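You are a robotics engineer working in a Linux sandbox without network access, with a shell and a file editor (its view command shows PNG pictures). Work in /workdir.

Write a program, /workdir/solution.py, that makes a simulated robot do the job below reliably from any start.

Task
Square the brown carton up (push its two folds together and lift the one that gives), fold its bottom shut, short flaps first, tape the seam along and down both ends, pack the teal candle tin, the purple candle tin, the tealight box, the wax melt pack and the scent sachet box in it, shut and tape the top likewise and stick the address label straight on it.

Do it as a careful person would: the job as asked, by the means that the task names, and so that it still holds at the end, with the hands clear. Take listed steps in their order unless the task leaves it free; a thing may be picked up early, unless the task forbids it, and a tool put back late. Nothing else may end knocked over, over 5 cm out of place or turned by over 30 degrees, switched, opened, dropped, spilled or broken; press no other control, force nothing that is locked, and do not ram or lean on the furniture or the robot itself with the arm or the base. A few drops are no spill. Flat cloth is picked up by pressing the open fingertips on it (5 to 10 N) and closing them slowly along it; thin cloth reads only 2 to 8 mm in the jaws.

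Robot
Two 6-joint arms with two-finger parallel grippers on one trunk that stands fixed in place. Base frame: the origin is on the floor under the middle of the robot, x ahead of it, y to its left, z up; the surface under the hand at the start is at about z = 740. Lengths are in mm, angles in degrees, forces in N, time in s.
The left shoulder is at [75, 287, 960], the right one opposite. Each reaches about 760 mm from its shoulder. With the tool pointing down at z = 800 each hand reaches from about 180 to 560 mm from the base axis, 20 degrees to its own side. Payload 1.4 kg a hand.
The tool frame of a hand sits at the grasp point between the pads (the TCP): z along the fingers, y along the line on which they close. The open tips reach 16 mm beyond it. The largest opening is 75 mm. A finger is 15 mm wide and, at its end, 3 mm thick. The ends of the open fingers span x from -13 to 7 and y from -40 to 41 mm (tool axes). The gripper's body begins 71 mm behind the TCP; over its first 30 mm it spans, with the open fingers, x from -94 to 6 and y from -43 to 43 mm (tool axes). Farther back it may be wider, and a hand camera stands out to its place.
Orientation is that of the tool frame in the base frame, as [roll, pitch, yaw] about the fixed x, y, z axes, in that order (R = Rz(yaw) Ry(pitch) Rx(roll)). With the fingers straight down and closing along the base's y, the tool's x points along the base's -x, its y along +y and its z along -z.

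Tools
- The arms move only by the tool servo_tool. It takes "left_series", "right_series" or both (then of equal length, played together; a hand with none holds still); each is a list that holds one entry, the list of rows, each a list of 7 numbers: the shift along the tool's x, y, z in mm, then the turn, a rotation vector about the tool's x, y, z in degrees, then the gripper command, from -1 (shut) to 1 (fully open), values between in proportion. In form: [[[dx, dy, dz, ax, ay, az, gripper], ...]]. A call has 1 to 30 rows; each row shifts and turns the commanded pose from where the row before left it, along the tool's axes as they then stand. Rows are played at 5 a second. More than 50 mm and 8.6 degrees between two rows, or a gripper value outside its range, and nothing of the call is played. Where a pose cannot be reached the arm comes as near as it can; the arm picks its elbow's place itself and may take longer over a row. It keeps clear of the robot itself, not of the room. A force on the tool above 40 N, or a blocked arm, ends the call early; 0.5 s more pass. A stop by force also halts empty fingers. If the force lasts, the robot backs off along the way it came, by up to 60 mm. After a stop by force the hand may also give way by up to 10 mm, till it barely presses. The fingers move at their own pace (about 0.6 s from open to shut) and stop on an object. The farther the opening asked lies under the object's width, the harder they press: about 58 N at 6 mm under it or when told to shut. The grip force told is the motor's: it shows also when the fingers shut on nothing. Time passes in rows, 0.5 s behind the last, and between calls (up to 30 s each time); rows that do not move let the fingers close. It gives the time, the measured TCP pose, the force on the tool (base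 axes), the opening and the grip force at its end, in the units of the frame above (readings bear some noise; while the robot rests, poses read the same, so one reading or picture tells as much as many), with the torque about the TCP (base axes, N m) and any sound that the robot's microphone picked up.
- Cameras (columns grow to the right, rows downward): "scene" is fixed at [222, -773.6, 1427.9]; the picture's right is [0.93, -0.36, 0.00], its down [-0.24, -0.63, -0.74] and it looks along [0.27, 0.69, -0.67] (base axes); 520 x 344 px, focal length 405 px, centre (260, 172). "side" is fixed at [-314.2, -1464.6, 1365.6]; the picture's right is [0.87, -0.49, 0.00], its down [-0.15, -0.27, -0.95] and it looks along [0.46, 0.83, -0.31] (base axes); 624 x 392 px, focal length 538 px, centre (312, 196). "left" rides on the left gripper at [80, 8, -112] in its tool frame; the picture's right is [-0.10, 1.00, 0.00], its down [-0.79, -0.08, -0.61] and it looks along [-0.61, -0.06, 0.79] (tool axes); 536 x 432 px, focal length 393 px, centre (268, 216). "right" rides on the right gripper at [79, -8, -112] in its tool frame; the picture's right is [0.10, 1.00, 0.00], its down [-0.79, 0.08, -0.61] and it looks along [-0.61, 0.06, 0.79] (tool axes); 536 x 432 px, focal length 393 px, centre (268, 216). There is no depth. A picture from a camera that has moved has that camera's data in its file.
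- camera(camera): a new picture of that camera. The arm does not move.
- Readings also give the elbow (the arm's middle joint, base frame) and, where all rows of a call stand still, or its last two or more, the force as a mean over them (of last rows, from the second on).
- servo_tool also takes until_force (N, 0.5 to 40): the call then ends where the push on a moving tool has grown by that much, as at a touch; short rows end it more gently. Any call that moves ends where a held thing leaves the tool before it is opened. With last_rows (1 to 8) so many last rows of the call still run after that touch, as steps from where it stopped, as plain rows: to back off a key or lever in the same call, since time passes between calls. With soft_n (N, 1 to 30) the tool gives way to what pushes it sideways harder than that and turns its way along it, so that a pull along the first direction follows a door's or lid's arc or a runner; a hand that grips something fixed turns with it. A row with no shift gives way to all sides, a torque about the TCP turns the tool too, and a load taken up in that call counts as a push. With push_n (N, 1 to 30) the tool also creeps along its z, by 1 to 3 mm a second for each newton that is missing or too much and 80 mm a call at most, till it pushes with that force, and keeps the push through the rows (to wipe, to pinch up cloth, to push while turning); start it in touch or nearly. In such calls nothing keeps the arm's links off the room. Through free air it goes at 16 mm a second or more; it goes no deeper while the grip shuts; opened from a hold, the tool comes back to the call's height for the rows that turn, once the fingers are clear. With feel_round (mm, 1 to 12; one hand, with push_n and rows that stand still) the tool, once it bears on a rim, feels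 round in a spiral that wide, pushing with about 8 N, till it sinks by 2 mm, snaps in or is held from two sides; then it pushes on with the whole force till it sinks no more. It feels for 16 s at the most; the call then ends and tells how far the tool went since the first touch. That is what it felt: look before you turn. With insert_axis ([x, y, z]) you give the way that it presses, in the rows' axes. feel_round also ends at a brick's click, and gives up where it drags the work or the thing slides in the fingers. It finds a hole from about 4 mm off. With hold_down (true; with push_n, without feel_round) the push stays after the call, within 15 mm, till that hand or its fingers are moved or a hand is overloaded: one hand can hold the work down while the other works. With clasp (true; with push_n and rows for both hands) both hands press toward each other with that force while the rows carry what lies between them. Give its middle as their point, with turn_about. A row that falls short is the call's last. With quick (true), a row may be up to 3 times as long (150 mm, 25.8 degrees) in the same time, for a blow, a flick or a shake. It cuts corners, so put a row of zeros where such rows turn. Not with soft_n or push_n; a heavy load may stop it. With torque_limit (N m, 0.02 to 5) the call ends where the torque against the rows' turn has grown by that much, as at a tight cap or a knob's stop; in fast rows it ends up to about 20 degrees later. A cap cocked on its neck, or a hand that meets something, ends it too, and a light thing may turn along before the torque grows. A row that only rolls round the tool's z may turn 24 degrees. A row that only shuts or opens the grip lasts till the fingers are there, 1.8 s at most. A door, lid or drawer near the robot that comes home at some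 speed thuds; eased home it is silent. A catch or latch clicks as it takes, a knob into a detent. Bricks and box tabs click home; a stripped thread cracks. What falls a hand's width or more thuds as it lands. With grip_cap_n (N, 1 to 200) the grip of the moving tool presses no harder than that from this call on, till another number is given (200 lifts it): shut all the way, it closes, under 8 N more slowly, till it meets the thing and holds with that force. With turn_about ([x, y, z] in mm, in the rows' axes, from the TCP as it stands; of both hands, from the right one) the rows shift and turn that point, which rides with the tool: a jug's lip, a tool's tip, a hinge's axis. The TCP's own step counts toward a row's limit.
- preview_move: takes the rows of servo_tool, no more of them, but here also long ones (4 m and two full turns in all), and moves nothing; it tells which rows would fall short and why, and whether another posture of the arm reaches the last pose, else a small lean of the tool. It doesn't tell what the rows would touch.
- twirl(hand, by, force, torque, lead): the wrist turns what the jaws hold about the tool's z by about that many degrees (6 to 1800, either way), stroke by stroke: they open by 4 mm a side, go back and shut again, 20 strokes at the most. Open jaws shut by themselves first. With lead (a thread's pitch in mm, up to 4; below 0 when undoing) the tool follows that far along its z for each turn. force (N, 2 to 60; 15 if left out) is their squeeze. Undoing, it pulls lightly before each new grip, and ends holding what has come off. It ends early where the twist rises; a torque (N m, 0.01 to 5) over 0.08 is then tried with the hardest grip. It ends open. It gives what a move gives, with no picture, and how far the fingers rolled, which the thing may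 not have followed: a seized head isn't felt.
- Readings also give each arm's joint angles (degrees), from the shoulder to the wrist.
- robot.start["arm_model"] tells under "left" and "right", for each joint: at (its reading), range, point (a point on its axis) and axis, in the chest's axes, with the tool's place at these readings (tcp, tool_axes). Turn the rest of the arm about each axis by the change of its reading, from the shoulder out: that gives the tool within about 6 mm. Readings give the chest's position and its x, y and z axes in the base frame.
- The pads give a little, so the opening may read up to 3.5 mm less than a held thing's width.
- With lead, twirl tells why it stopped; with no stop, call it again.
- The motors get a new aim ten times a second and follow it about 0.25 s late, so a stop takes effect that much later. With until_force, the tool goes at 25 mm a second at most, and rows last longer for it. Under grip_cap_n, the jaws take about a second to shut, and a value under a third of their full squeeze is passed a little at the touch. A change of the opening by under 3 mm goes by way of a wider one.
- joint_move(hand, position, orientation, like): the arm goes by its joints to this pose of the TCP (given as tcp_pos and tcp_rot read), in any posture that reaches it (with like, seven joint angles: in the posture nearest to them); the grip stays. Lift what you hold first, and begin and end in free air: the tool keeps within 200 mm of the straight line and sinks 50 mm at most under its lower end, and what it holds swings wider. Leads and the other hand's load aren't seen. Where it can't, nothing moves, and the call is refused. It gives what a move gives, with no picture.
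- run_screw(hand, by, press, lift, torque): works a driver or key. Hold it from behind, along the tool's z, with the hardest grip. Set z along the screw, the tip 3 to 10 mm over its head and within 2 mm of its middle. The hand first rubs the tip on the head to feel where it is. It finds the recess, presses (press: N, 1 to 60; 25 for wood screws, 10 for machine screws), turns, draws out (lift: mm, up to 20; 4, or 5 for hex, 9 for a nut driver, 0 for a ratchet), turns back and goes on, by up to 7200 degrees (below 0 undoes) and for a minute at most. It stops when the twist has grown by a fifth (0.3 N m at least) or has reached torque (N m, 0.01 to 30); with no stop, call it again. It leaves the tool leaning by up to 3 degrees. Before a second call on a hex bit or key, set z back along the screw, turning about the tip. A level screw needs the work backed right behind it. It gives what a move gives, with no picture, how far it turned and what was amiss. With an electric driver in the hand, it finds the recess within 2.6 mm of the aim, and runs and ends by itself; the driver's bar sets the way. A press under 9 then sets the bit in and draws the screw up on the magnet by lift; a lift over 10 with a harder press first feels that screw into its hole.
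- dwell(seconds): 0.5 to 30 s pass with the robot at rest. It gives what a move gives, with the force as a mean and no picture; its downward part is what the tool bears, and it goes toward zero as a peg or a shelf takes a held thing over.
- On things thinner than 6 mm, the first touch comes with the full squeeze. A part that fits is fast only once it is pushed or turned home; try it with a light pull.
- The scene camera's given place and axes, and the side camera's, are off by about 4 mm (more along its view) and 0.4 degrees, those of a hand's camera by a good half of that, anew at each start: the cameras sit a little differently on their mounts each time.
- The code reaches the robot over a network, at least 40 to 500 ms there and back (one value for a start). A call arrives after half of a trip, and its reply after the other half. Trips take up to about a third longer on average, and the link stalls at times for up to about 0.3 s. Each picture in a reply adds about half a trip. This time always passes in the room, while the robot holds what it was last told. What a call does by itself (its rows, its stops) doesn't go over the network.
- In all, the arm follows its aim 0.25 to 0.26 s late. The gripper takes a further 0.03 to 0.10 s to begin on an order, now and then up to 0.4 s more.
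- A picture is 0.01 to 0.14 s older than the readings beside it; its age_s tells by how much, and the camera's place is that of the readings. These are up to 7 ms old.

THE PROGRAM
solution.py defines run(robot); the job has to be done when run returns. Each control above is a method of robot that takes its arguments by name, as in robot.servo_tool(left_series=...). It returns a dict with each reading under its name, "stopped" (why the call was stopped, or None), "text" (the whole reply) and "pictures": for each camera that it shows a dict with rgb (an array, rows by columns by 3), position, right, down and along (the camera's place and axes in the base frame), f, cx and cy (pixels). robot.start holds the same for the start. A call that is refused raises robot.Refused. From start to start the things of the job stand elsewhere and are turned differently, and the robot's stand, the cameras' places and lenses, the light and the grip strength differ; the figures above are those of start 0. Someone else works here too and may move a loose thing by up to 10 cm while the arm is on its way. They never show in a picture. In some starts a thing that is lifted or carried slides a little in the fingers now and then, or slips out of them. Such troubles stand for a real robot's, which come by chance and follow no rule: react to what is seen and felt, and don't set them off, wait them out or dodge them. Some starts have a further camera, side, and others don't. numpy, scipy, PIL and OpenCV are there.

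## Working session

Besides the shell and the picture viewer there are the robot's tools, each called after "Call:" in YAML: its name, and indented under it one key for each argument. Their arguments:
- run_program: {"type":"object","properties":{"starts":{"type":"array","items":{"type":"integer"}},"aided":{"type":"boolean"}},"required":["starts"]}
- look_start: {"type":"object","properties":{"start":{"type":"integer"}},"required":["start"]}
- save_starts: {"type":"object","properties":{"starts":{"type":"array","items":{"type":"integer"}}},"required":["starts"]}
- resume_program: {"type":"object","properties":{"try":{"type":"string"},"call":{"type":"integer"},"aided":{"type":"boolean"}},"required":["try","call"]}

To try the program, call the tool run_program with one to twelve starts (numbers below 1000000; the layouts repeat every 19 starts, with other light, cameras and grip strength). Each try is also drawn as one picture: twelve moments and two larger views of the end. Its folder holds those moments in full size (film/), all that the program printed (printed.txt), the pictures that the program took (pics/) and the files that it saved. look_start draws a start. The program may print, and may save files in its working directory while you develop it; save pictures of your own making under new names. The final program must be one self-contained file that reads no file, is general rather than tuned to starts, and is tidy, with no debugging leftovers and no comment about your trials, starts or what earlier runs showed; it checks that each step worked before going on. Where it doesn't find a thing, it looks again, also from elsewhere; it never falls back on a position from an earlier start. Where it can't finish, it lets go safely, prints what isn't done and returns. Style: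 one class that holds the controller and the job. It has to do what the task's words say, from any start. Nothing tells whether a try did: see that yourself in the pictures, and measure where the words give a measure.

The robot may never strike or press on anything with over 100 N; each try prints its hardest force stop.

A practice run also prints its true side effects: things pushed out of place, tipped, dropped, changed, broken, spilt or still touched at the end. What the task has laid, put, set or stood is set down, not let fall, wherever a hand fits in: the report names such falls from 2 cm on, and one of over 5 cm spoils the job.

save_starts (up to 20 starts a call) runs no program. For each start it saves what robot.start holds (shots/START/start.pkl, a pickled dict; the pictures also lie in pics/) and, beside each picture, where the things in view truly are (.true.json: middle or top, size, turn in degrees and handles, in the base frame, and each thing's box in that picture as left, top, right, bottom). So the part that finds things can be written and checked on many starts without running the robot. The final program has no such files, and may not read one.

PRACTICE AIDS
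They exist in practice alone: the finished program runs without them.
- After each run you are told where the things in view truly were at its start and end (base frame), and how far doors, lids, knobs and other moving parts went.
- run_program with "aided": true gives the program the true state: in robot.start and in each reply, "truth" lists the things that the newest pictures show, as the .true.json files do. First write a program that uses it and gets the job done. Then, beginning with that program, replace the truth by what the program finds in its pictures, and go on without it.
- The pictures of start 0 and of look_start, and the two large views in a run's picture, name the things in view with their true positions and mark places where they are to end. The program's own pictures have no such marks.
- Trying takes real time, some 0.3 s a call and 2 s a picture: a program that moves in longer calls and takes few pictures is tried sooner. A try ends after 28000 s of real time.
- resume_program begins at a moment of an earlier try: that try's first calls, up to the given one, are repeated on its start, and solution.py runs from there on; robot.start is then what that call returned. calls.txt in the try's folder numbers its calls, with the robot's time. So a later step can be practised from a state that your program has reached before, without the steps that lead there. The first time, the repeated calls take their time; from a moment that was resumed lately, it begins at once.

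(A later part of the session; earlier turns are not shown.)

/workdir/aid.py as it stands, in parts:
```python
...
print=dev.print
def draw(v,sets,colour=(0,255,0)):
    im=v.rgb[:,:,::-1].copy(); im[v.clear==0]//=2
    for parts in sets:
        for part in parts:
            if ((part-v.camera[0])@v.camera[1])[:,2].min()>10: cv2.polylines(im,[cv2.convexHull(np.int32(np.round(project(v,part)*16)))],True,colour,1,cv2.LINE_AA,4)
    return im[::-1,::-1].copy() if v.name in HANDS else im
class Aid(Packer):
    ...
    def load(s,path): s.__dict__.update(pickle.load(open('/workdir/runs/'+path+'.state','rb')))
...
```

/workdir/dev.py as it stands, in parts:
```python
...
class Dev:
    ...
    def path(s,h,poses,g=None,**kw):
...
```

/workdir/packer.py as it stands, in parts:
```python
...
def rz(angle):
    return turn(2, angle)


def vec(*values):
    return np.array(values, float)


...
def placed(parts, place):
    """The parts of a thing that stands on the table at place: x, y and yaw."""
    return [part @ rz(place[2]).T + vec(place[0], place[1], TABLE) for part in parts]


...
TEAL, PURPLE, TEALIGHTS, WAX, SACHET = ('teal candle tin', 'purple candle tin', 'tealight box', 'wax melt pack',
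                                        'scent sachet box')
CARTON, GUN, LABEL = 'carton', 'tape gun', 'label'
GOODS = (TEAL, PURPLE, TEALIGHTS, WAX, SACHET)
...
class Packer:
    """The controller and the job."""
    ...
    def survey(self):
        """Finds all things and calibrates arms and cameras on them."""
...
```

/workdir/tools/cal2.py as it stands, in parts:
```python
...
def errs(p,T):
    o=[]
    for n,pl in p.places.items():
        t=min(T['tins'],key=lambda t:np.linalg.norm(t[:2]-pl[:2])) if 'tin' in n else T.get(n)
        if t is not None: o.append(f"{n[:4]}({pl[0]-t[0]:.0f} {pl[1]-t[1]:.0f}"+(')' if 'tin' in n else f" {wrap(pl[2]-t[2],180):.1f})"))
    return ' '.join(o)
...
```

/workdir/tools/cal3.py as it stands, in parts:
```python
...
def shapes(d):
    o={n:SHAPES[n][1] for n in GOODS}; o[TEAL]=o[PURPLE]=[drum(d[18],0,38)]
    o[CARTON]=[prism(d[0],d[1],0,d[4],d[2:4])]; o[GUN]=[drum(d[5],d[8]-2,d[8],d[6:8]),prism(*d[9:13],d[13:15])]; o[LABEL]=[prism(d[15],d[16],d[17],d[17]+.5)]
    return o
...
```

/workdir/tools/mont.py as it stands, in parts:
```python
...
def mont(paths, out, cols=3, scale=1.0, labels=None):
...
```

```bash
cd /workdir; cat aid.py; echo -----; cat dev.py; echo ----; cat solution.py; echo ----; cat runs/032_start9/solution.py; echo; cat tools/build.sh tools/mont.py tools/pics.py tools/last.sh tools/fake.py
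```

```text
"development wrapper: truth, logging, saved state"
import sys,os,builtins,pickle,traceback,time
sys.path.insert(0,'/workdir')
from packer import *
import packer,dev
from dev import f0,f1,ypr
np.set_printoptions(precision=1,suppress=True,linewidth=170)
print=dev.print
def draw(v,sets,colour=(0,255,0)):
    im=v.rgb[:,:,::-1].copy(); im[v.clear==0]//=2
    for parts in sets:
        for part in parts:
            if ((part-v.camera[0])@v.camera[1])[:,2].min()>10: cv2.polylines(im,[cv2.convexHull(np.int32(np.round(project(v,part)*16)))],True,colour,1,cv2.LINE_AA,4)
    return im[::-1,::-1].copy() if v.name in HANDS else im
class Aid(Packer):
    def __init__(s,robot):
        s.T={}; s.calls=0; s.views=[]; s.last=[]
        class R:
            start=robot.start; Refused=robot.Refused
            def __getattr__(_,k):
                def f(**kw):
                    r=getattr(robot,k)(**kw); s.calls+=1; s.keep(r)
                    if k=='camera': s.pic=r['pictures'][kw['camera']]
                    if r.get('stopped'): print('  STOP',s.calls,r['stopped'])
                    for kk,v in r.items():
                        if 'out of reach' in kk: print('  !!',s.calls,kk[:5],v)
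                        if 'heard' in kk and 'rip' not in v: print('  sound',s.calls,v)
                    return r
                return f
        super().__init__(R()); s.keep(robot.start)
    def keep(s,r):
        if r.get('truth'):
            s.last=r['truth']
            for t in r['truth']: s.T[t['name']]=t
    def cam(s,c):
        try: return s.robot.camera(camera=c)
        except s.robot.Refused: pass
    def look(s,c):
        v=super().look(c); v.rgb=s.pic['rgb']; v.call=s.calls; s.views.append(v); return v
    def dump(s,tag):
        "pickles the views taken since the last dump"
        for v in s.views: v.patches={}
        pickle.dump((s.views,s.fields()),open(f'{tag}.views','wb')); s.views=[]
    def fields(s): return {k:v for k,v in s.__dict__.items() if k not in('robot','views','pic')}
    def save(s,tag):
        pickle.dump(s.fields(),open(f'{tag}.state','wb')); print('#####',tag,'call',s.calls,'t',s.state['time_s'])
    def load(s,path): s.__dict__.update(pickle.load(open('/workdir/runs/'+path+'.state','rb')))
    def tr(s):
        o=[]
        for t in s.last:
            n=t['name']
            if n=='brown carton': o.append(f"C{f0(t['centre'])}y{t['yaw']:.0f}t{t['tilt']}")
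            elif 'moves' in t and 'carton' in n and abs(t['now'])>3: o.append(''.join(w[0] for w in n.replace('back','k').split()[2:])+f"={t['now']:.0f}")
        return ' '.join(sorted(o))
    def log(s,tag,*a):
        print(s.calls,tag,*a,'L',f0(s.tip('left')),f0(s.force('left')),'R',f0(s.tip('right')),f0(s.force('right')),s.tr())
def main(f):
    def run(robot):
        try: f(robot)
        except Exception: print(traceback.format_exc()); builtins.print('EXC')
    return run
def why(p,hand,path,solid,touched=(),width=0,other=None):
    q=inverse(hand,(np.array([x[0] for x in path]),np.array([x[1] for x in path]))); c,r=p.hull(hand,q,width)
    o=[f'{hand} slack {slack(q).min():.0f}@{slack(q).argmin()} q{q[slack(q).argmin()].round()}']
    names={id(b):n for n,B in p.blocks.items() for b in B}
    for nm,B,k0 in (('solid',solid,0),('touched',touched,len(r)-BEHIND)):
        if not len(B) or np.isnan(q).any(): continue
        D=np.array([[clearance(c[:,k:k+1],r[k:k+1],[b]) for k in range(k0,len(r))] for b in B]); i=np.unravel_index(D.argmin(),D.shape)
        o.append(f'{nm} {D.min():.0f} {names.get(id(B[i[0]]),i[0])} ball {i[1]+k0-len(r)} moment {i[2]}')
    q2=p.joints(OTHER[hand])[None] if other is None else inverse(OTHER[hand],(np.array([x[0] for x in other]),np.array([x[1] for x in other])))
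    g=spacing((c,r),p.hull(OTHER[hand],q2,None if other is None else width)); o.append(f'gap {g.min():.0f}@{g.argmin()}')
    return '; '.join(o)
def _plan(s,make,ranges,solid,touched=(),width=None,*a,**k):
    t=time.process_time(); paths,mark,x=Packer.plan(s,make,ranges,solid,touched,width,*a,**k); who=sys._getframe(1).f_code.co_name
    if who!='peek' or mark<0.6: print(s.calls,'plan',who,f'{mark:.2f}',x.round(),f'{time.process_time()-t:.1f}s')
    if mark<0.5:
        for h in paths: print('    why',why(s,h,paths[h],solid,touched,width,paths.get(OTHER[h])))
    return paths,mark,x
Aid.plan=_plan
-----
import numpy as np, pickle, cv2
from scipy.spatial.transform import Rotation as Rot
from kin import *
np.set_printoptions(precision=1,suppress=True,linewidth=170)
import builtins
def print(*a,**k):
    with open('log.txt','a') as f: builtins.print(*a,**k,file=f)
def f0(v): return '('+' '.join(f'{x:.0f}' for x in v)+')'
def f1(v): return '('+' '.join(f'{x:.1f}' for x in v)+')'
def pose(r,h):
    return np.array(r[h+'_tcp_pos'],float), Rot.from_euler('xyz', r[h+'_tcp_rot'], degrees=True).as_matrix()
def ang(R0,R1): return np.degrees(Rot.from_matrix(R0.T@R1).magnitude())
def ypr(R):
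    a=Rot.from_matrix(R@DOWN).as_euler('ZYX',degrees=True); return np.array([a[0],-a[1],a[2]])
def dense(p0,R0,p1,R1,step=35,a=7):
    rv=Rot.from_matrix(R0.T@R1).as_rotvec()
    n=int(max(1,np.ceil(np.linalg.norm(p1-p0)/step),np.ceil(np.degrees(np.linalg.norm(rv))/a)))
    return [(p0+(p1-p0)*(i+1)/n,R0@Rot.from_rotvec(rv*(i+1)/n).as_matrix()) for i in range(n)]
def torows(p0,R0,poses,g):
    rows=[]
    for p,R in poses:
        rows.append([*map(float,R0.T@(p-p0)),*map(float,Rot.from_matrix(R0.T@R).as_rotvec(degrees=True)),float(g)]); p0,R0=p,R
    return rows
class Dev:
    def __init__(s,robot):
        s.robot=robot; s.r=robot.start; s.g={h:(1 if s.r[h+'_grip_width']>70 else -1) for h in('left','right')}; s.n=0; s.showgun=False; s.cmd={}
    def st(s,h,tag=''):
        r=s.r; p,R=pose(r,h)
        ex=[(k,v) for k,v in r.items() if not k.startswith(('left_','right_','chest','truth','pictures','text','time_s','stopped','arm_model')) and 'joints allow' not in k]
        print(f"{s.n} {h[0]} {tag} p{f1(p)} {f0(ypr(R))} F{f0(r.get(h+'_mean force',r[h+'_wrist_force']))} w{r[h+'_grip_width']:.1f}",r['stopped'] or '',ex or '')
    def rows(s,h,rows,**kw):
        s.n+=1; s.r=s.robot.servo_tool(**{h+'_series':[rows]},**kw); return s.r
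    def go(s,h,p,R,g=None,step=35,**kw):
        if g is not None: s.g[h]=g
        p0,R0=pose(s.r,h); P=dense(p0,R0,np.array(p,float),R,step)
        m=min(margin(h,*x) for x in P)
        if m<0: print('  !! margin',m)
        rows=torows(p0,R0,P,s.g[h])
        for i in range(0,len(rows),30): s.rows(h,rows[i:i+30],**kw)
        s.st(h,f'go {np.array(p,float)}')
    def jm(s,h,p,R):
        s.n+=1; s.cmd[h]=(np.array(p,float),R); s.r=s.robot.joint_move(hand=h,position=[float(x) for x in p],orientation=[float(x) for x in Rot.from_matrix(R).as_euler('xyz',degrees=True)]); s.st(h,f'jm {np.array(p,float)}')
    def cam(s,c):
        s.n+=1; s.c=s.robot.camera(camera=c); s.truth=s.c.get('truth'); return s.c['pictures'][c]
    def tr(s,r=None,keys=('wall','flap')):
        T=(r or s.r).get('truth') or []
        o=[]
        for t in T:
            n=t['name']
            if n=='brown carton': o.append(f"C{f0(t['centre'])}y{t['yaw']:.0f}t{t['tilt']}")
            elif n=='red tape gun': o.append(f"G{f0(t['centre'])}y{t['yaw']:.0f}t{t['tilt']}h{f0(t['handles'][0])}") if s.showgun else None
            elif 'moves' in t: o.append(''.join(w[0] for w in n.split()[2:]).replace('bbf','kbf').replace('btf','ktf')+f"={t['now']:.0f}")
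        print('     ',' '.join(sorted(o)))
    def path(s,h,poses,g=None,**kw):
        if g is not None: s.g[h]=g
        p0,R0=pose(s.r,h) if s.cmd.get(h) is None else s.cmd[h]
        P=[];a,b=p0,R0
        step=kw.pop('step',35)
        for p,R in poses:
            P+=dense(a,b,np.array(p,float),R,step); a,b=np.array(p,float),R
        m=min(margin(h,*x) for x in P)
        if m<0: print('  !! margin',m)
        rows=torows(p0,R0,P,s.g[h])
        for i in range(0,len(rows),30):
            s.rows(h,rows[i:i+30],**kw)
            if s.r['stopped']: break
        s.cmd[h]=(a,b)
        if s.r['stopped'] or any('out of reach' in k for k in s.r): s.cmd[h]=None
        s.st(h,f0(a))
        with open('raw.pkl','ab') as f: pickle.dump((h,s.cmd[h],{k:v for k,v in s.r.items() if k!='pictures'}),f)
    def mv(s,h,p,R,g=None,**kw): s.path(h,[(p,R)],g,**kw)
    def thing(s,n,r=None):
        for t in (r or s.r).get('truth') or []:
            if t['name'].endswith(n): return t
    def both(s,tl,tr,n=None,**kw):
        out={}; cur={h:(s.cmd.get(h) or pose(s.r,h)) for h in('left','right')}; T={'left':tl,'right':tr}
        n=n or max(len(dense(*cur[h],*T[h],kw.get('step',35))) for h in T); kw.pop('step',0)
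        for h in T:
            (p0,R0),(p1,R1)=cur[h],T[h]; rv=Rot.from_matrix(R0.T@R1).as_rotvec()
            P=[(p0+(p1-p0)*(i+1)/n,R0@Rot.from_rotvec(rv*(i+1)/n).as_matrix()) for i in range(n)]
            m=min(margin(h,*x) for x in P)
            if m<0: print('  !! margin',h,m)
            out[h+'_series']=[torows(p0,R0,P,s.g[h])]; s.cmd[h]=T[h]
        s.n+=1; s.r=s.robot.servo_tool(**out,**kw)
        if s.r['stopped']: s.cmd={}
        for k,v in s.r.items():
            if 'out of reach' in k: print('  !!',k[:5],v); s.cmd[k.split()[0]]=None
        s.st('left',f0(tl[0])); s.st('right',f0(tr[0]))
K=np.array([340,370,350,17,13,10.])
def tip(p,R): return np.array(p,float)-16*R[:,2]
def loaded(h,p,R,F,at=(0,0,16)):
    q=ik(h,p,R); J=jac(h,q,at)
    return fk(h,q+np.degrees(J[:3].T@np.array(F,float)/K))
import os
def variant(): return int(os.getcwd().split('start')[-1].split('_')[0])//19
ROLLER=np.array([141.5,-50.5,0])
def gunR(a,lam):
    s,c=np.sin(np.radians(lam)),np.cos(np.radians(lam))
    return rz(a)@np.array([[s,c,0],[0,0,-1],[-c,s,0]])
def guntool(pr,a,lam,beta,gx):
    G=gunR(a,lam); return np.array(pr,float)+G@(np.array([gx,-17,0])-ROLLER), G@E(180,beta)
def lookat(h,eye,at):
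    "tool pose whose camera stands at eye and looks at a point"
    s=1 if h=='left' else -1
    d=np.array(at,float)-eye; d/=np.linalg.norm(d)
    R=E(np.degrees(np.arctan2(d[1],d[0])),np.degrees(np.arccos(-d[2]))-25)
    return np.array(eye,float)-R@[80,8*s,-112],R
def wrench(h,p,R,loads):
    "pose to command so that the tool rests at (p,R) while it exerts the forces [(point,force)] (base frame)"
    q=ik(h,p,R); t=np.zeros(6)
    for at,F in loads: t+=jac(h,q,R.T@(np.array(at,float)-p))[:3].T@np.array(F,float)
    return fk(h,q+np.degrees(t/K))
def gunpose(pr,a,lam,beta,gx,F=(0,0,0),w=3.5):
    p,R=guntool(pr,a,lam,beta,gx); G=gunR(a,lam)
    return wrench('right',p,R,[(np.array(pr,float)+G@(np.array([15,-5,0])-ROLLER),(0,0,w)),(pr,F)])
def truegun(g,Rguess):
    "roller centre and frame from centre, handle and the guessed frame"
    c=np.array(g['centre']); h=np.array(g['handles'][0]); v=(h-c)/np.linalg.norm(h-c)
    u=Rguess@np.array([-94,-17,0.]); u/=np.linalg.norm(u); ax=np.cross(u,v)
    G=Rot.from_rotvec(ax/max(np.linalg.norm(ax),1e-9)*np.arcsin(np.linalg.norm(ax))).as_matrix()@Rguess
    return c+G@ROLLER,G
def rel(T):
    o=[]
    for t in T or []:
        n=t['name']
        if n=='brown carton inside': o.append(f"in{f0(t['top'])}y{t['yaw']:.0f}")
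    return ' '.join(o)
----
import sys; sys.path.insert(0,'/workdir')
from aid import *
@main
def run(robot):
    p=Aid(robot)
    try: p.survey()
    finally: p.dump('survey')
    p.save('survey'); print(p.front,p.left_edge,p.blocks['poster'][0][0],p.error)
----
import sys; sys.path.insert(0,'/workdir')
from aid import *
@main
def run(robot):
    r=robot.dwell(seconds=0.5); robot.start.update(r)
    p=Aid(robot); p.top=917; p.flaps=(90,52); p.note_carton(vec(315,-94,740),-48)
    p.blocks['poster']=[block((680,-350,900),np.eye(3),(60,200,160))]
    p.blocks['goods']=[block((482,55,759),np.eye(3),(27,27,19)),block((619,-39,759),np.eye(3),(27,27,19)),block((384,167,759),np.eye(3),(27,45,19))]
    p.slide(vec(400,-140,740),-62); p.cam('scene'); p.log('slid'); p.note_carton(*p.true_standing()); print(p.centre,p.yaw)
    g=dict(centre=(484,-563,769),yaw=27)
    G=rz(g['yaw']); P=lambda *v:vec(*g['centre'])+G@vec(*v); R=G@tool(180,-15)
    p.grip['right']=52; p.travel('right',(P(-42,-17,80),R)); p.move('right',(P(-42,-17,0),R),step=20); p.set_grip('right',0); p.move('right',(P(-42,-17,100),R),step=15); p.log('gun',p.width('right'))
    T=tool(180,-15); p.held['right']=np.c_[(GUN_BALLS[:,:3]-(-42,-17,0))@T,GUN_BALLS[:,3]]
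    R=tool(p.yaw,30); p.grip['left']=75
    H=lambda z,F=0:pushing('left',at_tip(p.on_carton(-55,0,z),R),-UP*F)
    p.travel('left',H(70)); p.cam('left'); p.move('left',H(20),step=10); p.set_grip('left',50); p.move('left',H(3,6),H(3,16),step=5); p.log('down')
    p.flaps=(90,90); p.note_carton(p.centre,p.yaw)
    def gun(u,z,lean,F=(0,0,0),v=0):
        G=gun_rotation(p.yaw,lean); c=p.on_carton(u,v,z)
        return loaded('right',(c+G@(vec(-42,-17,0)-ROLLER),G@T),(c+G@(vec(15,-5,0)-ROLLER),UP*GUN_WEIGHT),(c,rz(p.yaw)@vec(*F)))
    p.travel('right',gun(150,-50,0)); p.cam('left'); p.log('before')
    p.move('right',gun(120,-55,0),gun(120,-55,0,(-5,0,0)),step=8); p.log('wall')
    p.move('right',gun(120,-20,0,(-5,0,1)),gun(120,0,0,(-5,0,1)),step=8); p.log('up')
    p.move('right',gun(117,10,3,(-4,0,-2)),gun(107,14,6,(-2,0,-5)),gun(50,14,10,(-2,0,-5)),step=8); p.log('top'); p.cam('left')
    U=vec(50,0,-60,-107,-119,-119,-119,-119); Z=vec(14,14,14,14,0,-30,-58,-58); L=vec(10,20,45,65,70,70,70,25)
    def make(u,*st):
        G=gun_rotation(p.yaw,L); c=p.on_carton(U,0,Z)
        pos,rot=at_tip(p.on_carton(u+0*U,58,3),tool(*st))
        return {'left':(pos,rot),'right':((c+G@(vec(-42,-17,0)-ROLLER))[None]+0*pos,(G@T)[None]+0*rot)}
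    paths,mark,x=p.plan(make,[(-70,0,70)]+STANCES[:3],p.obstacles('carton'),p.blocks['carton'],0)
    p.move('left',H(3),at_tip(p.on_carton(-60,0,25),R),at_tip(p.on_carton(-85,0,45),R),step=10)
    h=paths['left'][0]; p.grip['left']=0; p.travel('left',(h[0]+UP*30,h[1])); p.move('left',h,pushing('left',h,-UP*14),step=8)
    p.move('right',gun(0,14,20,(-2,0,-5)),gun(-60,14,45,(-2,0,-5)),gun(-107,14,65,(-2,0,-4)),step=8); p.log('top'); p.cam('side')
    p.move('right',gun(-117,10,70,(1,0,-3)),gun(-120,0,70,(3,0,-2)),gun(-120,-20,70,(4,0,-2)),step=8); p.log('corner')
    for z in (-40,-60): p.move('right',gun(-120,z,70,(4,0,-2)),step=8); p.log('down',z,p.effort('right').round())
    p.cam('side')
    for l in range(65,20,-5):
        p.move('right',gun(-120,-60,l,(4,0,-2)),step=8); p.log('lean',l)
        if 'snap' in p.state.get('heard',''): break
    p.cam('side')
    p.move('right',gun(-150,-60,l),step=8); p.log('away')
    p.move('right',gun(-150,30,30),step=8); p.log('away'); p.cam('side'); p.cam('scene')

#!/bin/bash
cd /workdir; cat src/[a-y]_*.py > packer.py
import sys, cv2, numpy as np
def mont(paths, out, cols=3, scale=1.0, labels=None):
    ims=[cv2.imread(p) if isinstance(p,str) else p for p in paths]
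    ims=[cv2.resize(i,None,fx=scale,fy=scale,interpolation=cv2.INTER_CUBIC if scale>1 else cv2.INTER_AREA) for i in ims]
    h=max(i.shape[0] for i in ims); w=max(i.shape[1] for i in ims)
    rows=(len(ims)+cols-1)//cols
    M=np.zeros((rows*h,cols*w,3),np.uint8)
    for k,i in enumerate(ims):
        r,c=divmod(k,cols)
        M[r*h:r*h+i.shape[0],c*w:c*w+i.shape[1]]=i
        lab=labels[k] if labels else (paths[k].split('/')[-1] if isinstance(paths[k],str) else str(k))
        cv2.putText(M,lab,(c*w+3,r*h+14),cv2.FONT_HERSHEY_SIMPLEX,0.45,(0,255,255),1)
    cv2.imwrite(out,M)
if __name__=='__main__':
    mont(sys.argv[4:],sys.argv[1],int(sys.argv[2]),float(sys.argv[3]))
import sys,glob,cv2,os; sys.path.insert(0,'/workdir/tools')
from mont import mont
# usage: pics.py [run] cols scale patterns...
a=sys.argv[1:]
run=a.pop(0) if a[0].startswith('runs') else sorted(glob.glob('/workdir/runs/*'))[-1]
cols=int(a[0]); sc=float(a[1]); P=[]
for pat in a[2:] or ['']:
    P+=[p for p in sorted(glob.glob(f'{run}/pics/*{pat}*.png')) if not os.path.basename(p).startswith('000')]
ims=[cv2.imread(p) for p in P]
ims=[i[::-1,::-1].copy() if ('left' in p or 'right' in p) else i for i,p in zip(ims,P)]
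mont(ims,'/workdir/view/a.png',cols,sc,[os.path.basename(p)[:-4] for p in P])
#!/bin/bash
ls -d /workdir/runs/* | sort | tail -${1:-1}
"a kinematic stand-in for the robot, to check plans without the simulator"
import sys,pickle; sys.path.insert(0,'/workdir')
from packer import *
class Fake:
    class Refused(Exception): pass
    def __init__(s,start=9,poses=None):
        s.start=pickle.load(open(f'/workdir/shots/{start}/start.pkl','rb')); s.s=dict(s.start); s.rows=0
        s.p={h:(vec(*s.s[h+'_tcp_pos']),Rotation.from_euler('xyz',s.s[h+'_tcp_rot'],degrees=True).as_matrix()) for h in HANDS}
        if poses: s.p=poses; s.start=s.read()
    def read(s):
        for h in HANDS:
            s.s[h+'_tcp_pos']=s.p[h][0]; s.s[h+'_tcp_rot']=Rotation.from_matrix(s.p[h][1]).as_euler('xyz',degrees=True); s.s[h+'_joint angles']=np.insert(inverse(h,s.p[h]),2,0)
        return dict(s.s)
    def servo_tool(s,**kw):
        for h in HANDS:
            for r in kw.get(h+'_series',[[]])[0]:
                assert np.linalg.norm(r[:3])<=50 and np.linalg.norm(r[3:6])<=8.6
                p,R=s.p[h]; s.p[h]=(p+R@r[:3],R@Rotation.from_rotvec(r[3:6],degrees=True).as_matrix()); s.s[h+'_grip_width']=(r[6]+1)*37.5; s.rows+=1
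                if slack(inverse(h,s.p[h]))<0: print('fake: out of range',h,inverse(h,s.p[h]).round())
        return s.read()
    def camera(s,camera): return {}
    def dwell(s,**k): return s.read()
```

```bash
cd /workdir; cat tools/cal2.py; ls runs/034_start3 runs/034_start3/pics | head -50; cat runs/034_start7/log.txt; cat runs/011_start9/solution.py; cat runs/012_start9/solution.py; cat runs/018_start9/solution.py
```

```text
import sys,pickle,glob,time; sys.path.insert(0,'/workdir'); sys.path.insert(0,'/workdir/tools')
from packer import *
from mont import mont
np.set_printoptions(precision=1,suppress=True,linewidth=170)
class Replay:
    def __init__(s,D): s.start=D[0][3]
    def camera(s,camera): return {'pictures':{camera:s.pic}}
def views(D,idx):
    r=Replay(D); p=Packer(r); V=[]
    for k in idx:
        c,r.pic,T,p.state=D[k]; V.append(p.look(c)); V[-1].rgb=r.pic['rgb']
    return p,V
def truth(D):
    G={}
    for c,pic,T,st in D:
        for t in T: G[t['name']+str(t.get('centre'))]=t
    o={}
    for t in G.values():
        n=t['name']; c=t.get('centre')
        if n=='brown carton': o[CARTON]=vec(*(vec(*c)+rz(t["yaw"])@vec(78.5,-2,0))[:2],t["yaw"])
        elif n=='red tape gun': o[GUN]=vec(*c[:2],t['yaw'])
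        elif n=='address label': o[LABEL]=vec(*c[:2],t['yaw']+90)
        elif n in GOODS: o[n]=vec(*c[:2],t['yaw'])
        elif n=='candle tin': o.setdefault('tins',[]).append(vec(*c[:2],0))
    return o
def errs(p,T):
    o=[]
    for n,pl in p.places.items():
        t=min(T['tins'],key=lambda t:np.linalg.norm(t[:2]-pl[:2])) if 'tin' in n else T.get(n)
        if t is not None: o.append(f"{n[:4]}({pl[0]-t[0]:.0f} {pl[1]-t[1]:.0f}"+(')' if 'tin' in n else f" {wrap(pl[2]-t[2],180):.1f})"))
    return ' '.join(o)
def draw(p,v,extra=()):
    im=v.rgb[:,:,::-1].copy(); im[v.clear==0]//=2
    for parts in [placed(p.shapes[n][1],pl) for n,pl in p.places.items()]+list(extra):
        for part in parts:
            if ((part-v.camera[0])@v.camera[1])[:,2].min()>10: cv2.polylines(im,[cv2.convexHull(np.int32(np.round(project(v,part)*16)))],True,(0,255,0),1,cv2.LINE_AA,4)
    return im[::-1,::-1].copy() if v.name in HANDS else im
if __name__=='__main__':
  ims=[]
  for s in (0,5,12):
    D=pickle.load(open(f'/workdir/runs/033_start{s}/data.pkl','rb')); T=truth(D)
    for idx in (range(36),[0,1,2,3,4,5,6,17,18,19,20,21,22,33,34],[0,7,8,9,10,11,12,23,24,25,26,27,28,33,35]):
        t=time.time(); p,V=views(D,idx); t1=time.time(); p.calibrate(V)
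        print(s,f'{t1-t:.1f}s {time.time()-t1:.1f}s',errs(p,T)); print('   ',p.error['left'],p.error['right'])
    ims+=[draw(p,V[k]) for k in (2,9,13)]
  mont(ims,'/workdir/view/a.png',3,0.9)
runs/034_start3:
calls.txt
film
film.png
log.txt
pics
printed.txt
solution.py
survey.views

runs/034_start3/pics:
000_left.json
000_left.png
000_right.json
000_right.png
000_scene.json
000_scene.png
000_side.json
000_side.png
004_scene.json
004_scene.png
006_left.json
006_left.png
009_left.json
009_left.png
014_left.json
014_left.png
016_left.json
016_left.png
019_left.json
019_left.png
021_left.json
021_left.png
025_right.json
025_right.png
027_right.json
027_right.png
030_right.json
030_right.png
032_right.json
032_right.png
035_right.json
035_right.png
037_right.json
037_right.png
##### survey call 30 t 62.9
344.0 397.9542429070852 [[ 909.9 -378.3  840.5]] {'left': array([-0.4,  0.2,  0.8,  2.7,  0. ,  1.5,  0.4, -0.4, -0.2, -1.2, -0.3, -1.8]), 'right': array([-0.3,  0.1,  0.6,  1.1, -1.8, -2.2,  0.4, -0.5, -0.4,  0.3, -0.4, -1.3]), 'scene': array([-0.3, -0.2, -0.2, -1. ,  1.8, -3.1])}
import sys; sys.path.insert(0,'/workdir')
from dev import *
def run(robot):
    d=Dev(robot); st=d.st; d.st=lambda *a:None
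    c=d.thing('carton inside'); yaw=c['yaw']+90; M=rz(yaw); o=np.array([*c['top'][:2],0])+M@[44.5,105,0]
    W=lambda *p:o+M@np.array(p,float)
    RL=M@E(0,0,-15); RR=M@E(0,0,0)
    d.g={'left':-1,'right':-1}
    d.both((tip(W(0,15,850),RL),RL),(tip(W(0,-375,850),RR),RR))
    d.both((tip(W(0,10,743),RL),RL),(tip(W(0,-372,743),RR),RR),step=20)
    def sq(F,tilt,L=360,n=3,RL=RL,dy=0,z=741):
        u=np.array([0,-np.cos(np.radians(tilt)),np.sin(np.radians(tilt))])
        d.both(loaded('left',tip(W(0,dy,z),RL),RL,M@u*F-[0,0,3]),loaded('right',tip(W(0,dy,742)+M@u*L,RR),RR,-M@u*F),n=n)
        w=d.thing('wall')['now'] if not d.thing('back wall') else 180-d.thing('back wall')['now']
        print(d.n,F,round(tilt),'L',f0(d.r['left_wrist_force']),'R',f0(d.r['right_wrist_force']),f0(ypr(pose(d.r,'right')[1])),'wall',round(w,1),d.r['stopped'] or '')
        return w
    sq(5,0); sq(12,0); sq(12,6)
    for F in [20,23,26,29,32,35,38]:
        if sq(F,6)>5 or d.r['stopped']: break
    for th in [20,30,45,60,70,80,90,100]:
        a=np.radians(th); v=np.array([210+150*np.cos(a),150*np.sin(a)-4])
        sq(4,np.degrees(np.arctan2(v[1],v[0])),np.hypot(*v),n=4,RL=M@E(0,0,-15-max(0,th-45)*0.45),dy=5,z=743); d.tr()
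    d.cam('side')
    d.both((tip(W(0,30,770),M@E(0,0,-40)),M@E(0,0,-40)),(tip(W(0,-260,910),RR),RR),step=20); d.tr()
    d.both((tip(W(0,130,900),RL),RL),(tip(W(0,-300,950),RR),RR)); d.tr()
    d.cam('side'); d.cam('scene'); d.tr(d.c)
    d.r=robot.dwell(seconds=20); d.tr()
import sys; sys.path.insert(0,'/workdir')
from dev import *
def run(robot):
    d=Dev(robot); st=d.st; d.st=lambda *a:None
    yaw=5; M=rz(yaw); o=np.array([286,-152,0])+M@[44.5,105,0]
    W=lambda *p:o+M@np.array(p,float)
    d.g={'left':-1,'right':-1}; d.tr()
    def C(th): a=np.radians(th); return np.array([0,-210-150*np.cos(a),742+150*np.sin(a)])
    def both(pl,rl,th,rr,dd,F,n=4):
        RL=M@E(0,0,rl); RR=M@E(0,0,rr)
        d.both((tip(W(*pl),RL),RL),loaded('right',tip(W(*C(th))+RR[:,2]*dd,RR),RR,M@np.array(F,float)),n=n)
        print(d.n,th,f0(d.r['right_wrist_force']),f0(pose(d.r,'right')[0]),d.r['stopped']); d.tr()
    both((0,8,745),-45,100,-15,8,(0,3,-1))
    both((0,8,745),-55,105,-30,15,(0,2,-2))
    both((0,8,745),-58,112,-35,15,(0,2,-3))
    d.cam('side')
    both((0,60,760),-58,112,-35,15,(0,1,-4))
    both((0,200,850),-30,115,-35,15,(0,1,-4),n=6)
    for th in (125,135,145,155): both((0,200,850),-30,th,-35,10,(0,0,-3))
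    d.cam('side')
    for th in (140,120,100,80): both((0,200,850),-30,th,-35,10,(0,0,0))
    d.mv('right',W(0,-300,950),M@E(0,0,-20)); d.tr()
    d.cam('side'); d.cam('scene'); d.tr(d.c)
    d.r=robot.dwell(seconds=20); d.tr()
import sys; sys.path.insert(0,'/workdir')
from dev import *
def run(robot):
    d=Dev(robot); d.g={'left':-1,'right':-1}; st=d.st; d.st=lambda *a:None
    M=rz(5); c=np.array([336,-130,0]); W=lambda *p:c+M@np.array(p,float)
    def cl(x,z,half,F,pit,n=None,up=0):
        o=[]
        for h,s in (('left',1),('right',-1)):
            R=M@E(0,pit,-38*s); o.append(loaded(h,tip(W(x,s*half,z),R),R,M@[0,-s*F,up]))
        d.both(*o,n=n); print(d.n,round(x),round(z),f0(pose(d.r,'left')[0]),f0(pose(d.r,'right')[0]),f0(d.r['left_wrist_force']),f0(d.r['right_wrist_force']),d.r['stopped'] or '',rel(d.r['truth'])); d.tr()
    cl(-35,900,150,0,0); cl(-35,780,130,0,0); cl(-35,775,108,0,0); cl(-35,775,108,5,0,n=3); d.cam('side')
    for ro in (15,30,45,60,75,90):
        a=np.radians(ro); v=ry(ro)@[-161,0,35]
        cl(126-ro*1.3+v[0],741+v[2],108,5,0,n=4,up=0.5)
        if ro in(30,60,90): d.cam('side')
    cl(126-117+v[0],738+v[2],108,0,0,n=3); cl(126-117+v[0],738+v[2],140,0,0); cl(0,1000,200,0,20); d.cam('side'); d.cam('scene'); d.tr(d.c)
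    print([(t['name'],t.get('pivot'),t.get('centre')) for t in d.c['truth'] if 'carton' in t['name']])
```

View /workdir/start0/pics/000_scene.png

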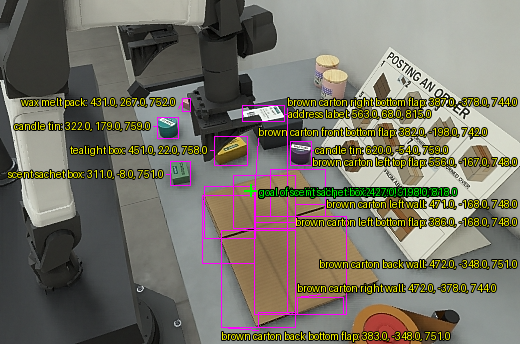

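```bash
cd /workdir; cat > tools/sv.py <<'E'
import sys,pickle,json; sys.path.insert(0,'/workdir'); sys.path.insert(0,'/workdir/tools')
from aid import *
import builtins; print=builtins.print
from mont import mont
from cal2 import errs
def truth(T):
    o={}
    for n,t in T.items():
        c=t.get('centre')
        if n=='brown carton': o[CARTON]=vec(*(vec(*c)+rz(t["yaw"])@vec(78.5,-2,0))[:2],t["yaw"])
        elif n=='red tape gun': o[GUN]=vec(*c[:2],t['yaw'])
        elif n=='address label': o[LABEL]=vec(*c[:2],t['yaw']+90)
        elif n in GOODS: o[n]=vec(*c[:2],t['yaw'])
    o['tins']=[vec(0,0,0)]
    return o
if __name__=='__main__':
  for run in sys.argv[1:]:
    V,F=pickle.load(open(f'/workdir/runs/{run}/survey.views','rb'))
    p=Packer.__new__(Packer); p.__dict__.update(F)
    print(run,len(V),'missing',p.shapes.keys()-p.places.keys(),errs(p,truth(F['T'])))
    ims=[draw(v,[placed(p.shapes[n][1],pl) for n,pl in p.places.items()]) for v in V]
    mont(ims,f'/workdir/view/{run}.png',4,0.6)
E
python3 tools/sv.py 034_start3 034_start8 034_start7 034_start14
```

```text
034_start3 13 missing {'purple candle tin', 'teal candle tin'} teal(1 -3 -0.2) wax (495 -98 -13.6) scen(-1 -0 0.1) cart(3 7 -0.1) tape(15 -12 29.6) labe(1 -1 -0.3)
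034_start8 13 missing {'tape gun'} teal(333 18) purp(446 326) teal(0 -1 -0.3) wax (-0 -2 -1.1) scen(0 -1 -1.0) cart(-5 -1 -0.7) labe(-3 -3 -1.4)
034_start7 13 missing set() teal(569 45) purp(459 73) teal(-9 1 -0.7) wax (-12 3 0.2) scen(-11 2 0.5) cart(-5 3 1.1) tape(-4 4 1.0) labe(-10 0 -0.4)
034_start14 13 missing set() teal(454 -18) purp(285 -95) teal(-12 1 0.1) wax (-12 1 0.0) scen(-13 -0 0.0) cart(-11 3 0.6) tape(26 -24 68.7) labe(-14 1 -0.0)
```

View /workdir/view/034_start3.png

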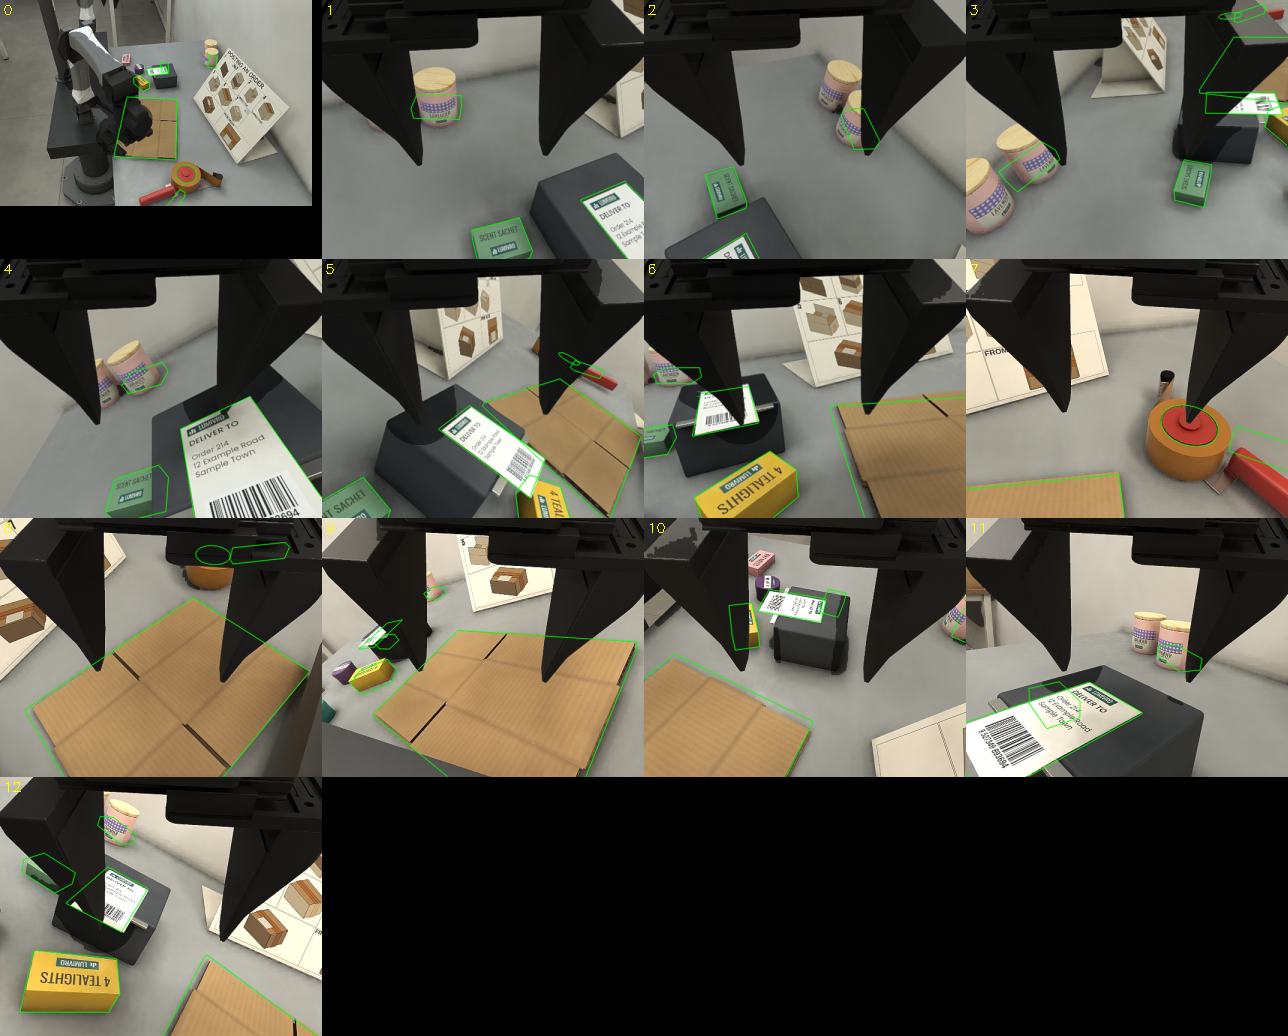

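View /workdir/view/034_start8.png

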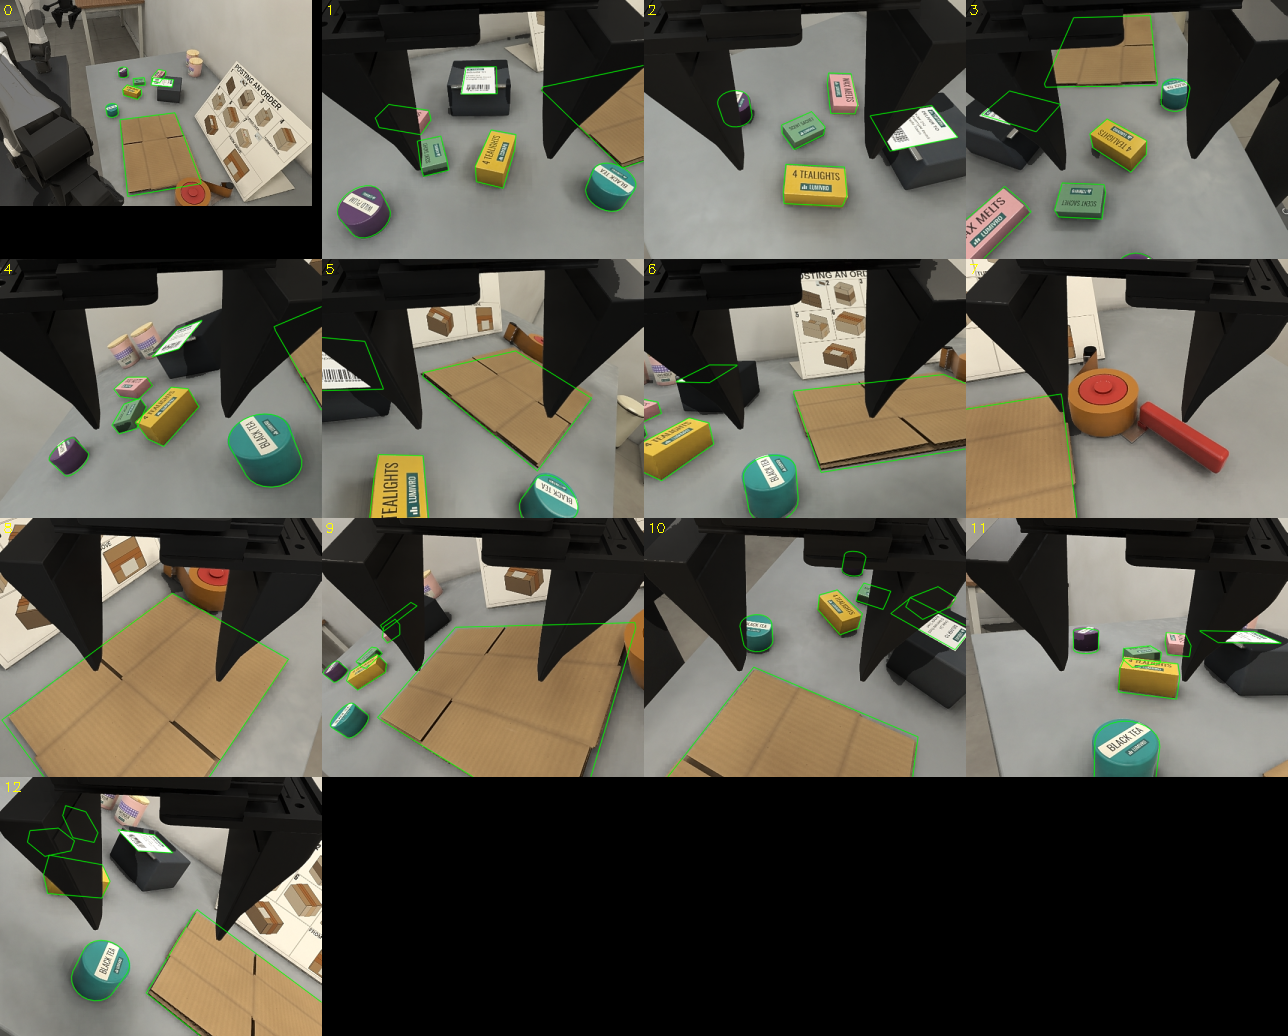

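```bash
cd /workdir; python3 - <<'E'
import pickle,json
T=json.load(open('shots/3/pics/000_scene.true.json')) if __import__('os').path.exists('shots/3/pics/000_scene.true.json') else None
import glob; print(glob.glob('shots/3/*'), len(glob.glob('shots/*')))
if T is None: T=json.load(open(glob.glob('shots/3/**/*scene.true.json',recursive=True)[0]))
for t in (T if isinstance(T,list) else T.get('things',T)):
    if 'flap' not in t['name'] and 'wall' not in t['name']: print(t)
E
cat tools/tab.py; cat tools/work.py | head -60
```

```text
['shots/3/start.pkl', 'shots/3/pics'] 19
{'name': 'brown carton', 'centre': [335.0, -197.0, 742.0], 'size': [210.0, 101.0, 4.0], 'yaw': -103.0, 'tilt': 0, 'foot_top_z': [740.0, 743.0]}
{'name': 'candle tin', 'centre': [203.0, 81.0, 759.0], 'size': [54.0, 54.0, 38.0], 'yaw': -15.0, 'tilt': 0, 'foot_top_z': [740.0, 778.0], 'box': [188, 122, 206, 141]}
{'name': 'brown carton inside', 'top': [292.0, -186.0, 818.0], 'size': [198.0, 138.0], 'yaw': -103.0}
{'name': 'candle tin', 'centre': [323.0, 153.0, 759.0], 'size': [54.0, 54.0, 38.0], 'yaw': 108.0, 'tilt': 0, 'foot_top_z': [740.0, 778.0], 'box': [224, 108, 230, 124]}
{'name': 'tealight box', 'centre': [321.0, 30.0, 758.0], 'size': [82.0, 42.0, 36.0], 'yaw': 119.0, 'tilt': 0, 'foot_top_z': [740.0, 776.0], 'box': [223, 127, 249, 151]}
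{'name': 'wax melt pack', 'centre': [260.0, 268.0, 752.0], 'size': [90.0, 46.0, 24.0], 'yaw': -99.0, 'tilt': 0, 'foot_top_z': [740.0, 764.0], 'box': [202, 91, 218, 110]}
{'name': 'scent sachet box', 'centre': [470.0, 159.0, 751.0], 'size': [60.0, 40.0, 22.0], 'yaw': -96.0, 'tilt': 0, 'foot_top_z': [740.0, 762.0]}
{'name': 'address label', 'centre': [408.0, 43.0, 815.0], 'size': [60.0, 100.0, 0.0], 'yaw': -88.0, 'tilt': 0, 'foot_top_z': [814.0, 816.0], 'box': [246, 111, 280, 126]}
{'name': 'label feeder', 'centre': [441.0, 44.0, 777.0], 'size': [120.0, 118.0, 75.0], 'yaw': -88.0, 'tilt': 0, 'foot_top_z': [740.0, 815.0], 'box': [252, 106, 296, 149]}
import json,glob,pickle
for i in range(19):
    T={}
    for c in ['scene','right','left','side']:
        try: d=json.load(open(f'shots/{i}/pics/000_{c}.true.json'))
        except: continue
        for t in d['things']:
            k=t['name']
            if k=='candle tin': k+=str(t['centre'][:2])
            T.setdefault(k,t)
    s=pickle.load(open(f'shots/{i}/start.pkl','rb'))
    print('==',i,list(s['pictures']), 'L',s['left_tcp_pos'],'R',s['right_tcp_pos'], 'chest', s['chest position'], 'scene', s['pictures']['scene']['position'])
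    for k,t in T.items():
        if 'moves' in t: continue
        print('   ',k,t.get('centre',t.get('top')),t['size'],t['yaw'],t.get('foot_top_z'))
import sys; sys.path.insert(0,'/workdir')
from packer import *
np.set_printoptions(precision=0,suppress=True,linewidth=170)
B=[block(c,np.eye(3),h) for c,h in BODY]
LE=float(sys.argv[1])
U=vec(150,120,120,107,45,-30,-107,-120,-120,-120,-155); Z=vec(-55,-55,0,14,14,14,14,0,-60,-60,-50)
for top in (917,845):
  print('top',top)
  for yaw in (-30,-40,-50,-60,-70,-80,-90):
    rows=[]
    for y in (-50,-100,-150,-200,-250):
        o=[]
        for x in (310,340,370,400,430,460,490):
            best=-99
            for beta in (-35,-25,-15,-5):
              for l0 in (0,12):
                L=vec(l0,l0,l0,l0,12,30,LE-10,LE,LE,25,25)
                T=tool(180,beta); held=np.c_[(GUN_BALLS[:,:3]-(-42,-17,0))@T,GUN_BALLS[:,3]]
                G=gun_rotation(yaw,L); c=vec(x,y,top)+np.c_[U,0*U,Z]@rz(yaw).T; q=inverse('right',(c+G@(vec(-42,-17,0)-ROLLER),G@T))
                m=slack(q).min()
                if m>0: m=min(m,clearance(*hull('right',q,22,held),B).min())
                if m>best: best,bb=m,beta
            o.append(f'{best:3.0f}' if best>0 else '  .')
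        rows.append(''.join(o))
    print(yaw,' | '.join(rows))
```

```bash
cd /workdir; cat > tools/lay.py <<'E'
import json,glob,pickle,sys,numpy as np
sys.path.insert(0,'/workdir')
from packer import *
def layout(i):
    o={'tins':[]}
    for c in ['scene','right','left','side']:
        try: d=json.load(open(f'/workdir/shots/{i%19}/pics/000_{c}.true.json'))
        except: continue
        for t in d['things']:
            n=t['name']; c=t.get('centre')
            if n=='brown carton': o[CARTON]=vec(*(vec(*c)+rz(t["yaw"])@vec(78.5,-2,0))[:2],t["yaw"])
            elif n=='red tape gun': o[GUN]=vec(*c[:2],t['yaw'])
            elif n=='address label': o[LABEL]=vec(*c[:2],t['yaw']+90)
            elif n in GOODS: o[n]=vec(*c[:2],t['yaw'])
            elif n=='candle tin' and not any(abs(x[0]-c[0])+abs(x[1]-c[1])<3 for x in o['tins']): o['tins'].append(vec(*c[:2],0))
    G={3:(378,-592,14),7:(555,-617,26),8:(476,-504,24),14:(495,-622,11),5:(619,-646,2),12:(565,-497,0),0:(501,-584,24),9:(484,-563,27)}
    if GUN not in o and i%19 in G: o[GUN]=vec(*G[i%19])
    return o
if __name__=='__main__':
  f=lambda v:'(%d %d %d)'%tuple(v)
  for i in range(19):
    o=layout(i); s=pickle.load(open(f'/workdir/shots/{i}/start.pkl','rb'))
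    print(i,'cam',f(s['pictures']['scene']['position']),' '.join(n[:4]+f(o[n]) for n in (CARTON,GUN,LABEL,TEALIGHTS,WAX,SACHET) if n in o),' '.join('(%d %d)'%tuple(t[:2]) for t in o['tins']))
E
python3 tools/lay.py
```

```text
0 cam (222 -773 1427) cart(469 -276 -90) tape(501 -584 24) labe(563 68 -2) teal(451 22 11) wax (431 267 -58) scen(311 -8 -95) (322 179) (620 -54)
1 cam (4 -747 1588) cart(403 -242 -69) labe(553 -14 -30) teal(344 69 -67) wax (256 222 -105) scen(466 188 -145) (433 64) (584 137)
2 cam (83 -830 1491) labe(466 10 0) teal(497 -110 -101) wax (379 208 -154) scen(230 93 160) (361 0) (392 83)
3 cam (212 -1146 1671) cart(315 -273 -103) tape(378 -592 14) labe(408 43 2) teal(321 30 119) wax (260 268 -99) scen(470 159 -96) (203 81) (323 153)
4 cam (133 -751 1443) cart(409 -213 -83) labe(616 110 0) teal(471 39 -153) wax (498 151 86) scen(598 215 3) (600 313) (682 -23)
5 cam (79 447 1656) cart(488 -352 -65) tape(619 -646 2) labe(603 8 -3) teal(380 -17 123) wax (415 96 -93) scen(516 105 50) (479 -50) (374 222)
6 cam (127 -751 1466) cart(368 -189 -81) labe(575 28 18) teal(418 120 -86) wax (321 178 166) scen(493 245 130) (275 85) (393 316)
7 cam (50 341 1715) cart(526 -332 -72) tape(555 -617 26) labe(691 -37 24) teal(492 -45 -58) wax (751 139 -56) scen(617 195 -44) (579 43) (469 71)
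8 cam (281 -817 1462) cart(463 -236 -96) tape(476 -504 24) labe(600 90 -26) teal(452 130 -43) wax (630 242 -130) scen(510 219 -8) (335 19) (444 324)
9 cam (32 -676 1960) cart(334 -226 -85) tape(484 -563 27) labe(586 162 -8) teal(387 107 85) wax (412 224 83) scen(397 337 -169) (482 55) (619 -39)
10 cam (-47 -1194 1926) cart(478 -173 -92) labe(655 173 -31) teal(473 101 103) wax (558 201 87) scen(385 169 -153) (380 279) (554 394)
11 cam (-229 -644 1928) cart(424 -220 -123) labe(516 110 0) teal(432 309 -101) wax (538 231 -24) scen(255 154 80) (301 254) (277 49)
12 cam (155 617 1673) cart(414 -149 -102) tape(565 -497 0) labe(592 104 0) teal(436 209 96) wax (335 241 2) scen(550 281 -16) (444 102) (323 333)
13 cam (63 -820 1442) labe(611 42 -8) teal(327 -3 46) wax (429 202 -166) scen(589 201 57) (467 68) (310 189)
14 cam (-10 355 1767) cart(443 -388 -59) tape(495 -622 11) labe(566 -66 10) teal(369 125 148) wax (336 30 4) scen(562 -214 -70) (467 -19) (298 -95)
15 cam (-268 688 2264) cart(386 -244 -61) labe(548 -41 2) teal(304 9 46) wax (543 140 146) scen(240 149 168) (445 243) (330 120)
16 cam (339 537 1726) cart(476 -312 -99) labe(705 -1 -23) teal(465 17 -87) wax (639 165 175) scen(605 58 131) (580 -56) (412 159)
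17 cam (243 -1111 1777) cart(521 -353 -90) labe(666 -40 0) teal(378 59 87) wax (459 -36 -107) scen(629 112 145) (574 -93) (519 170)
18 cam (216 -728 1515) cart(406 -263 -78) labe(475 99 -18) teal(266 140 94) wax (308 250 126) scen(411 284 141) (363 43) (592 -39)
```

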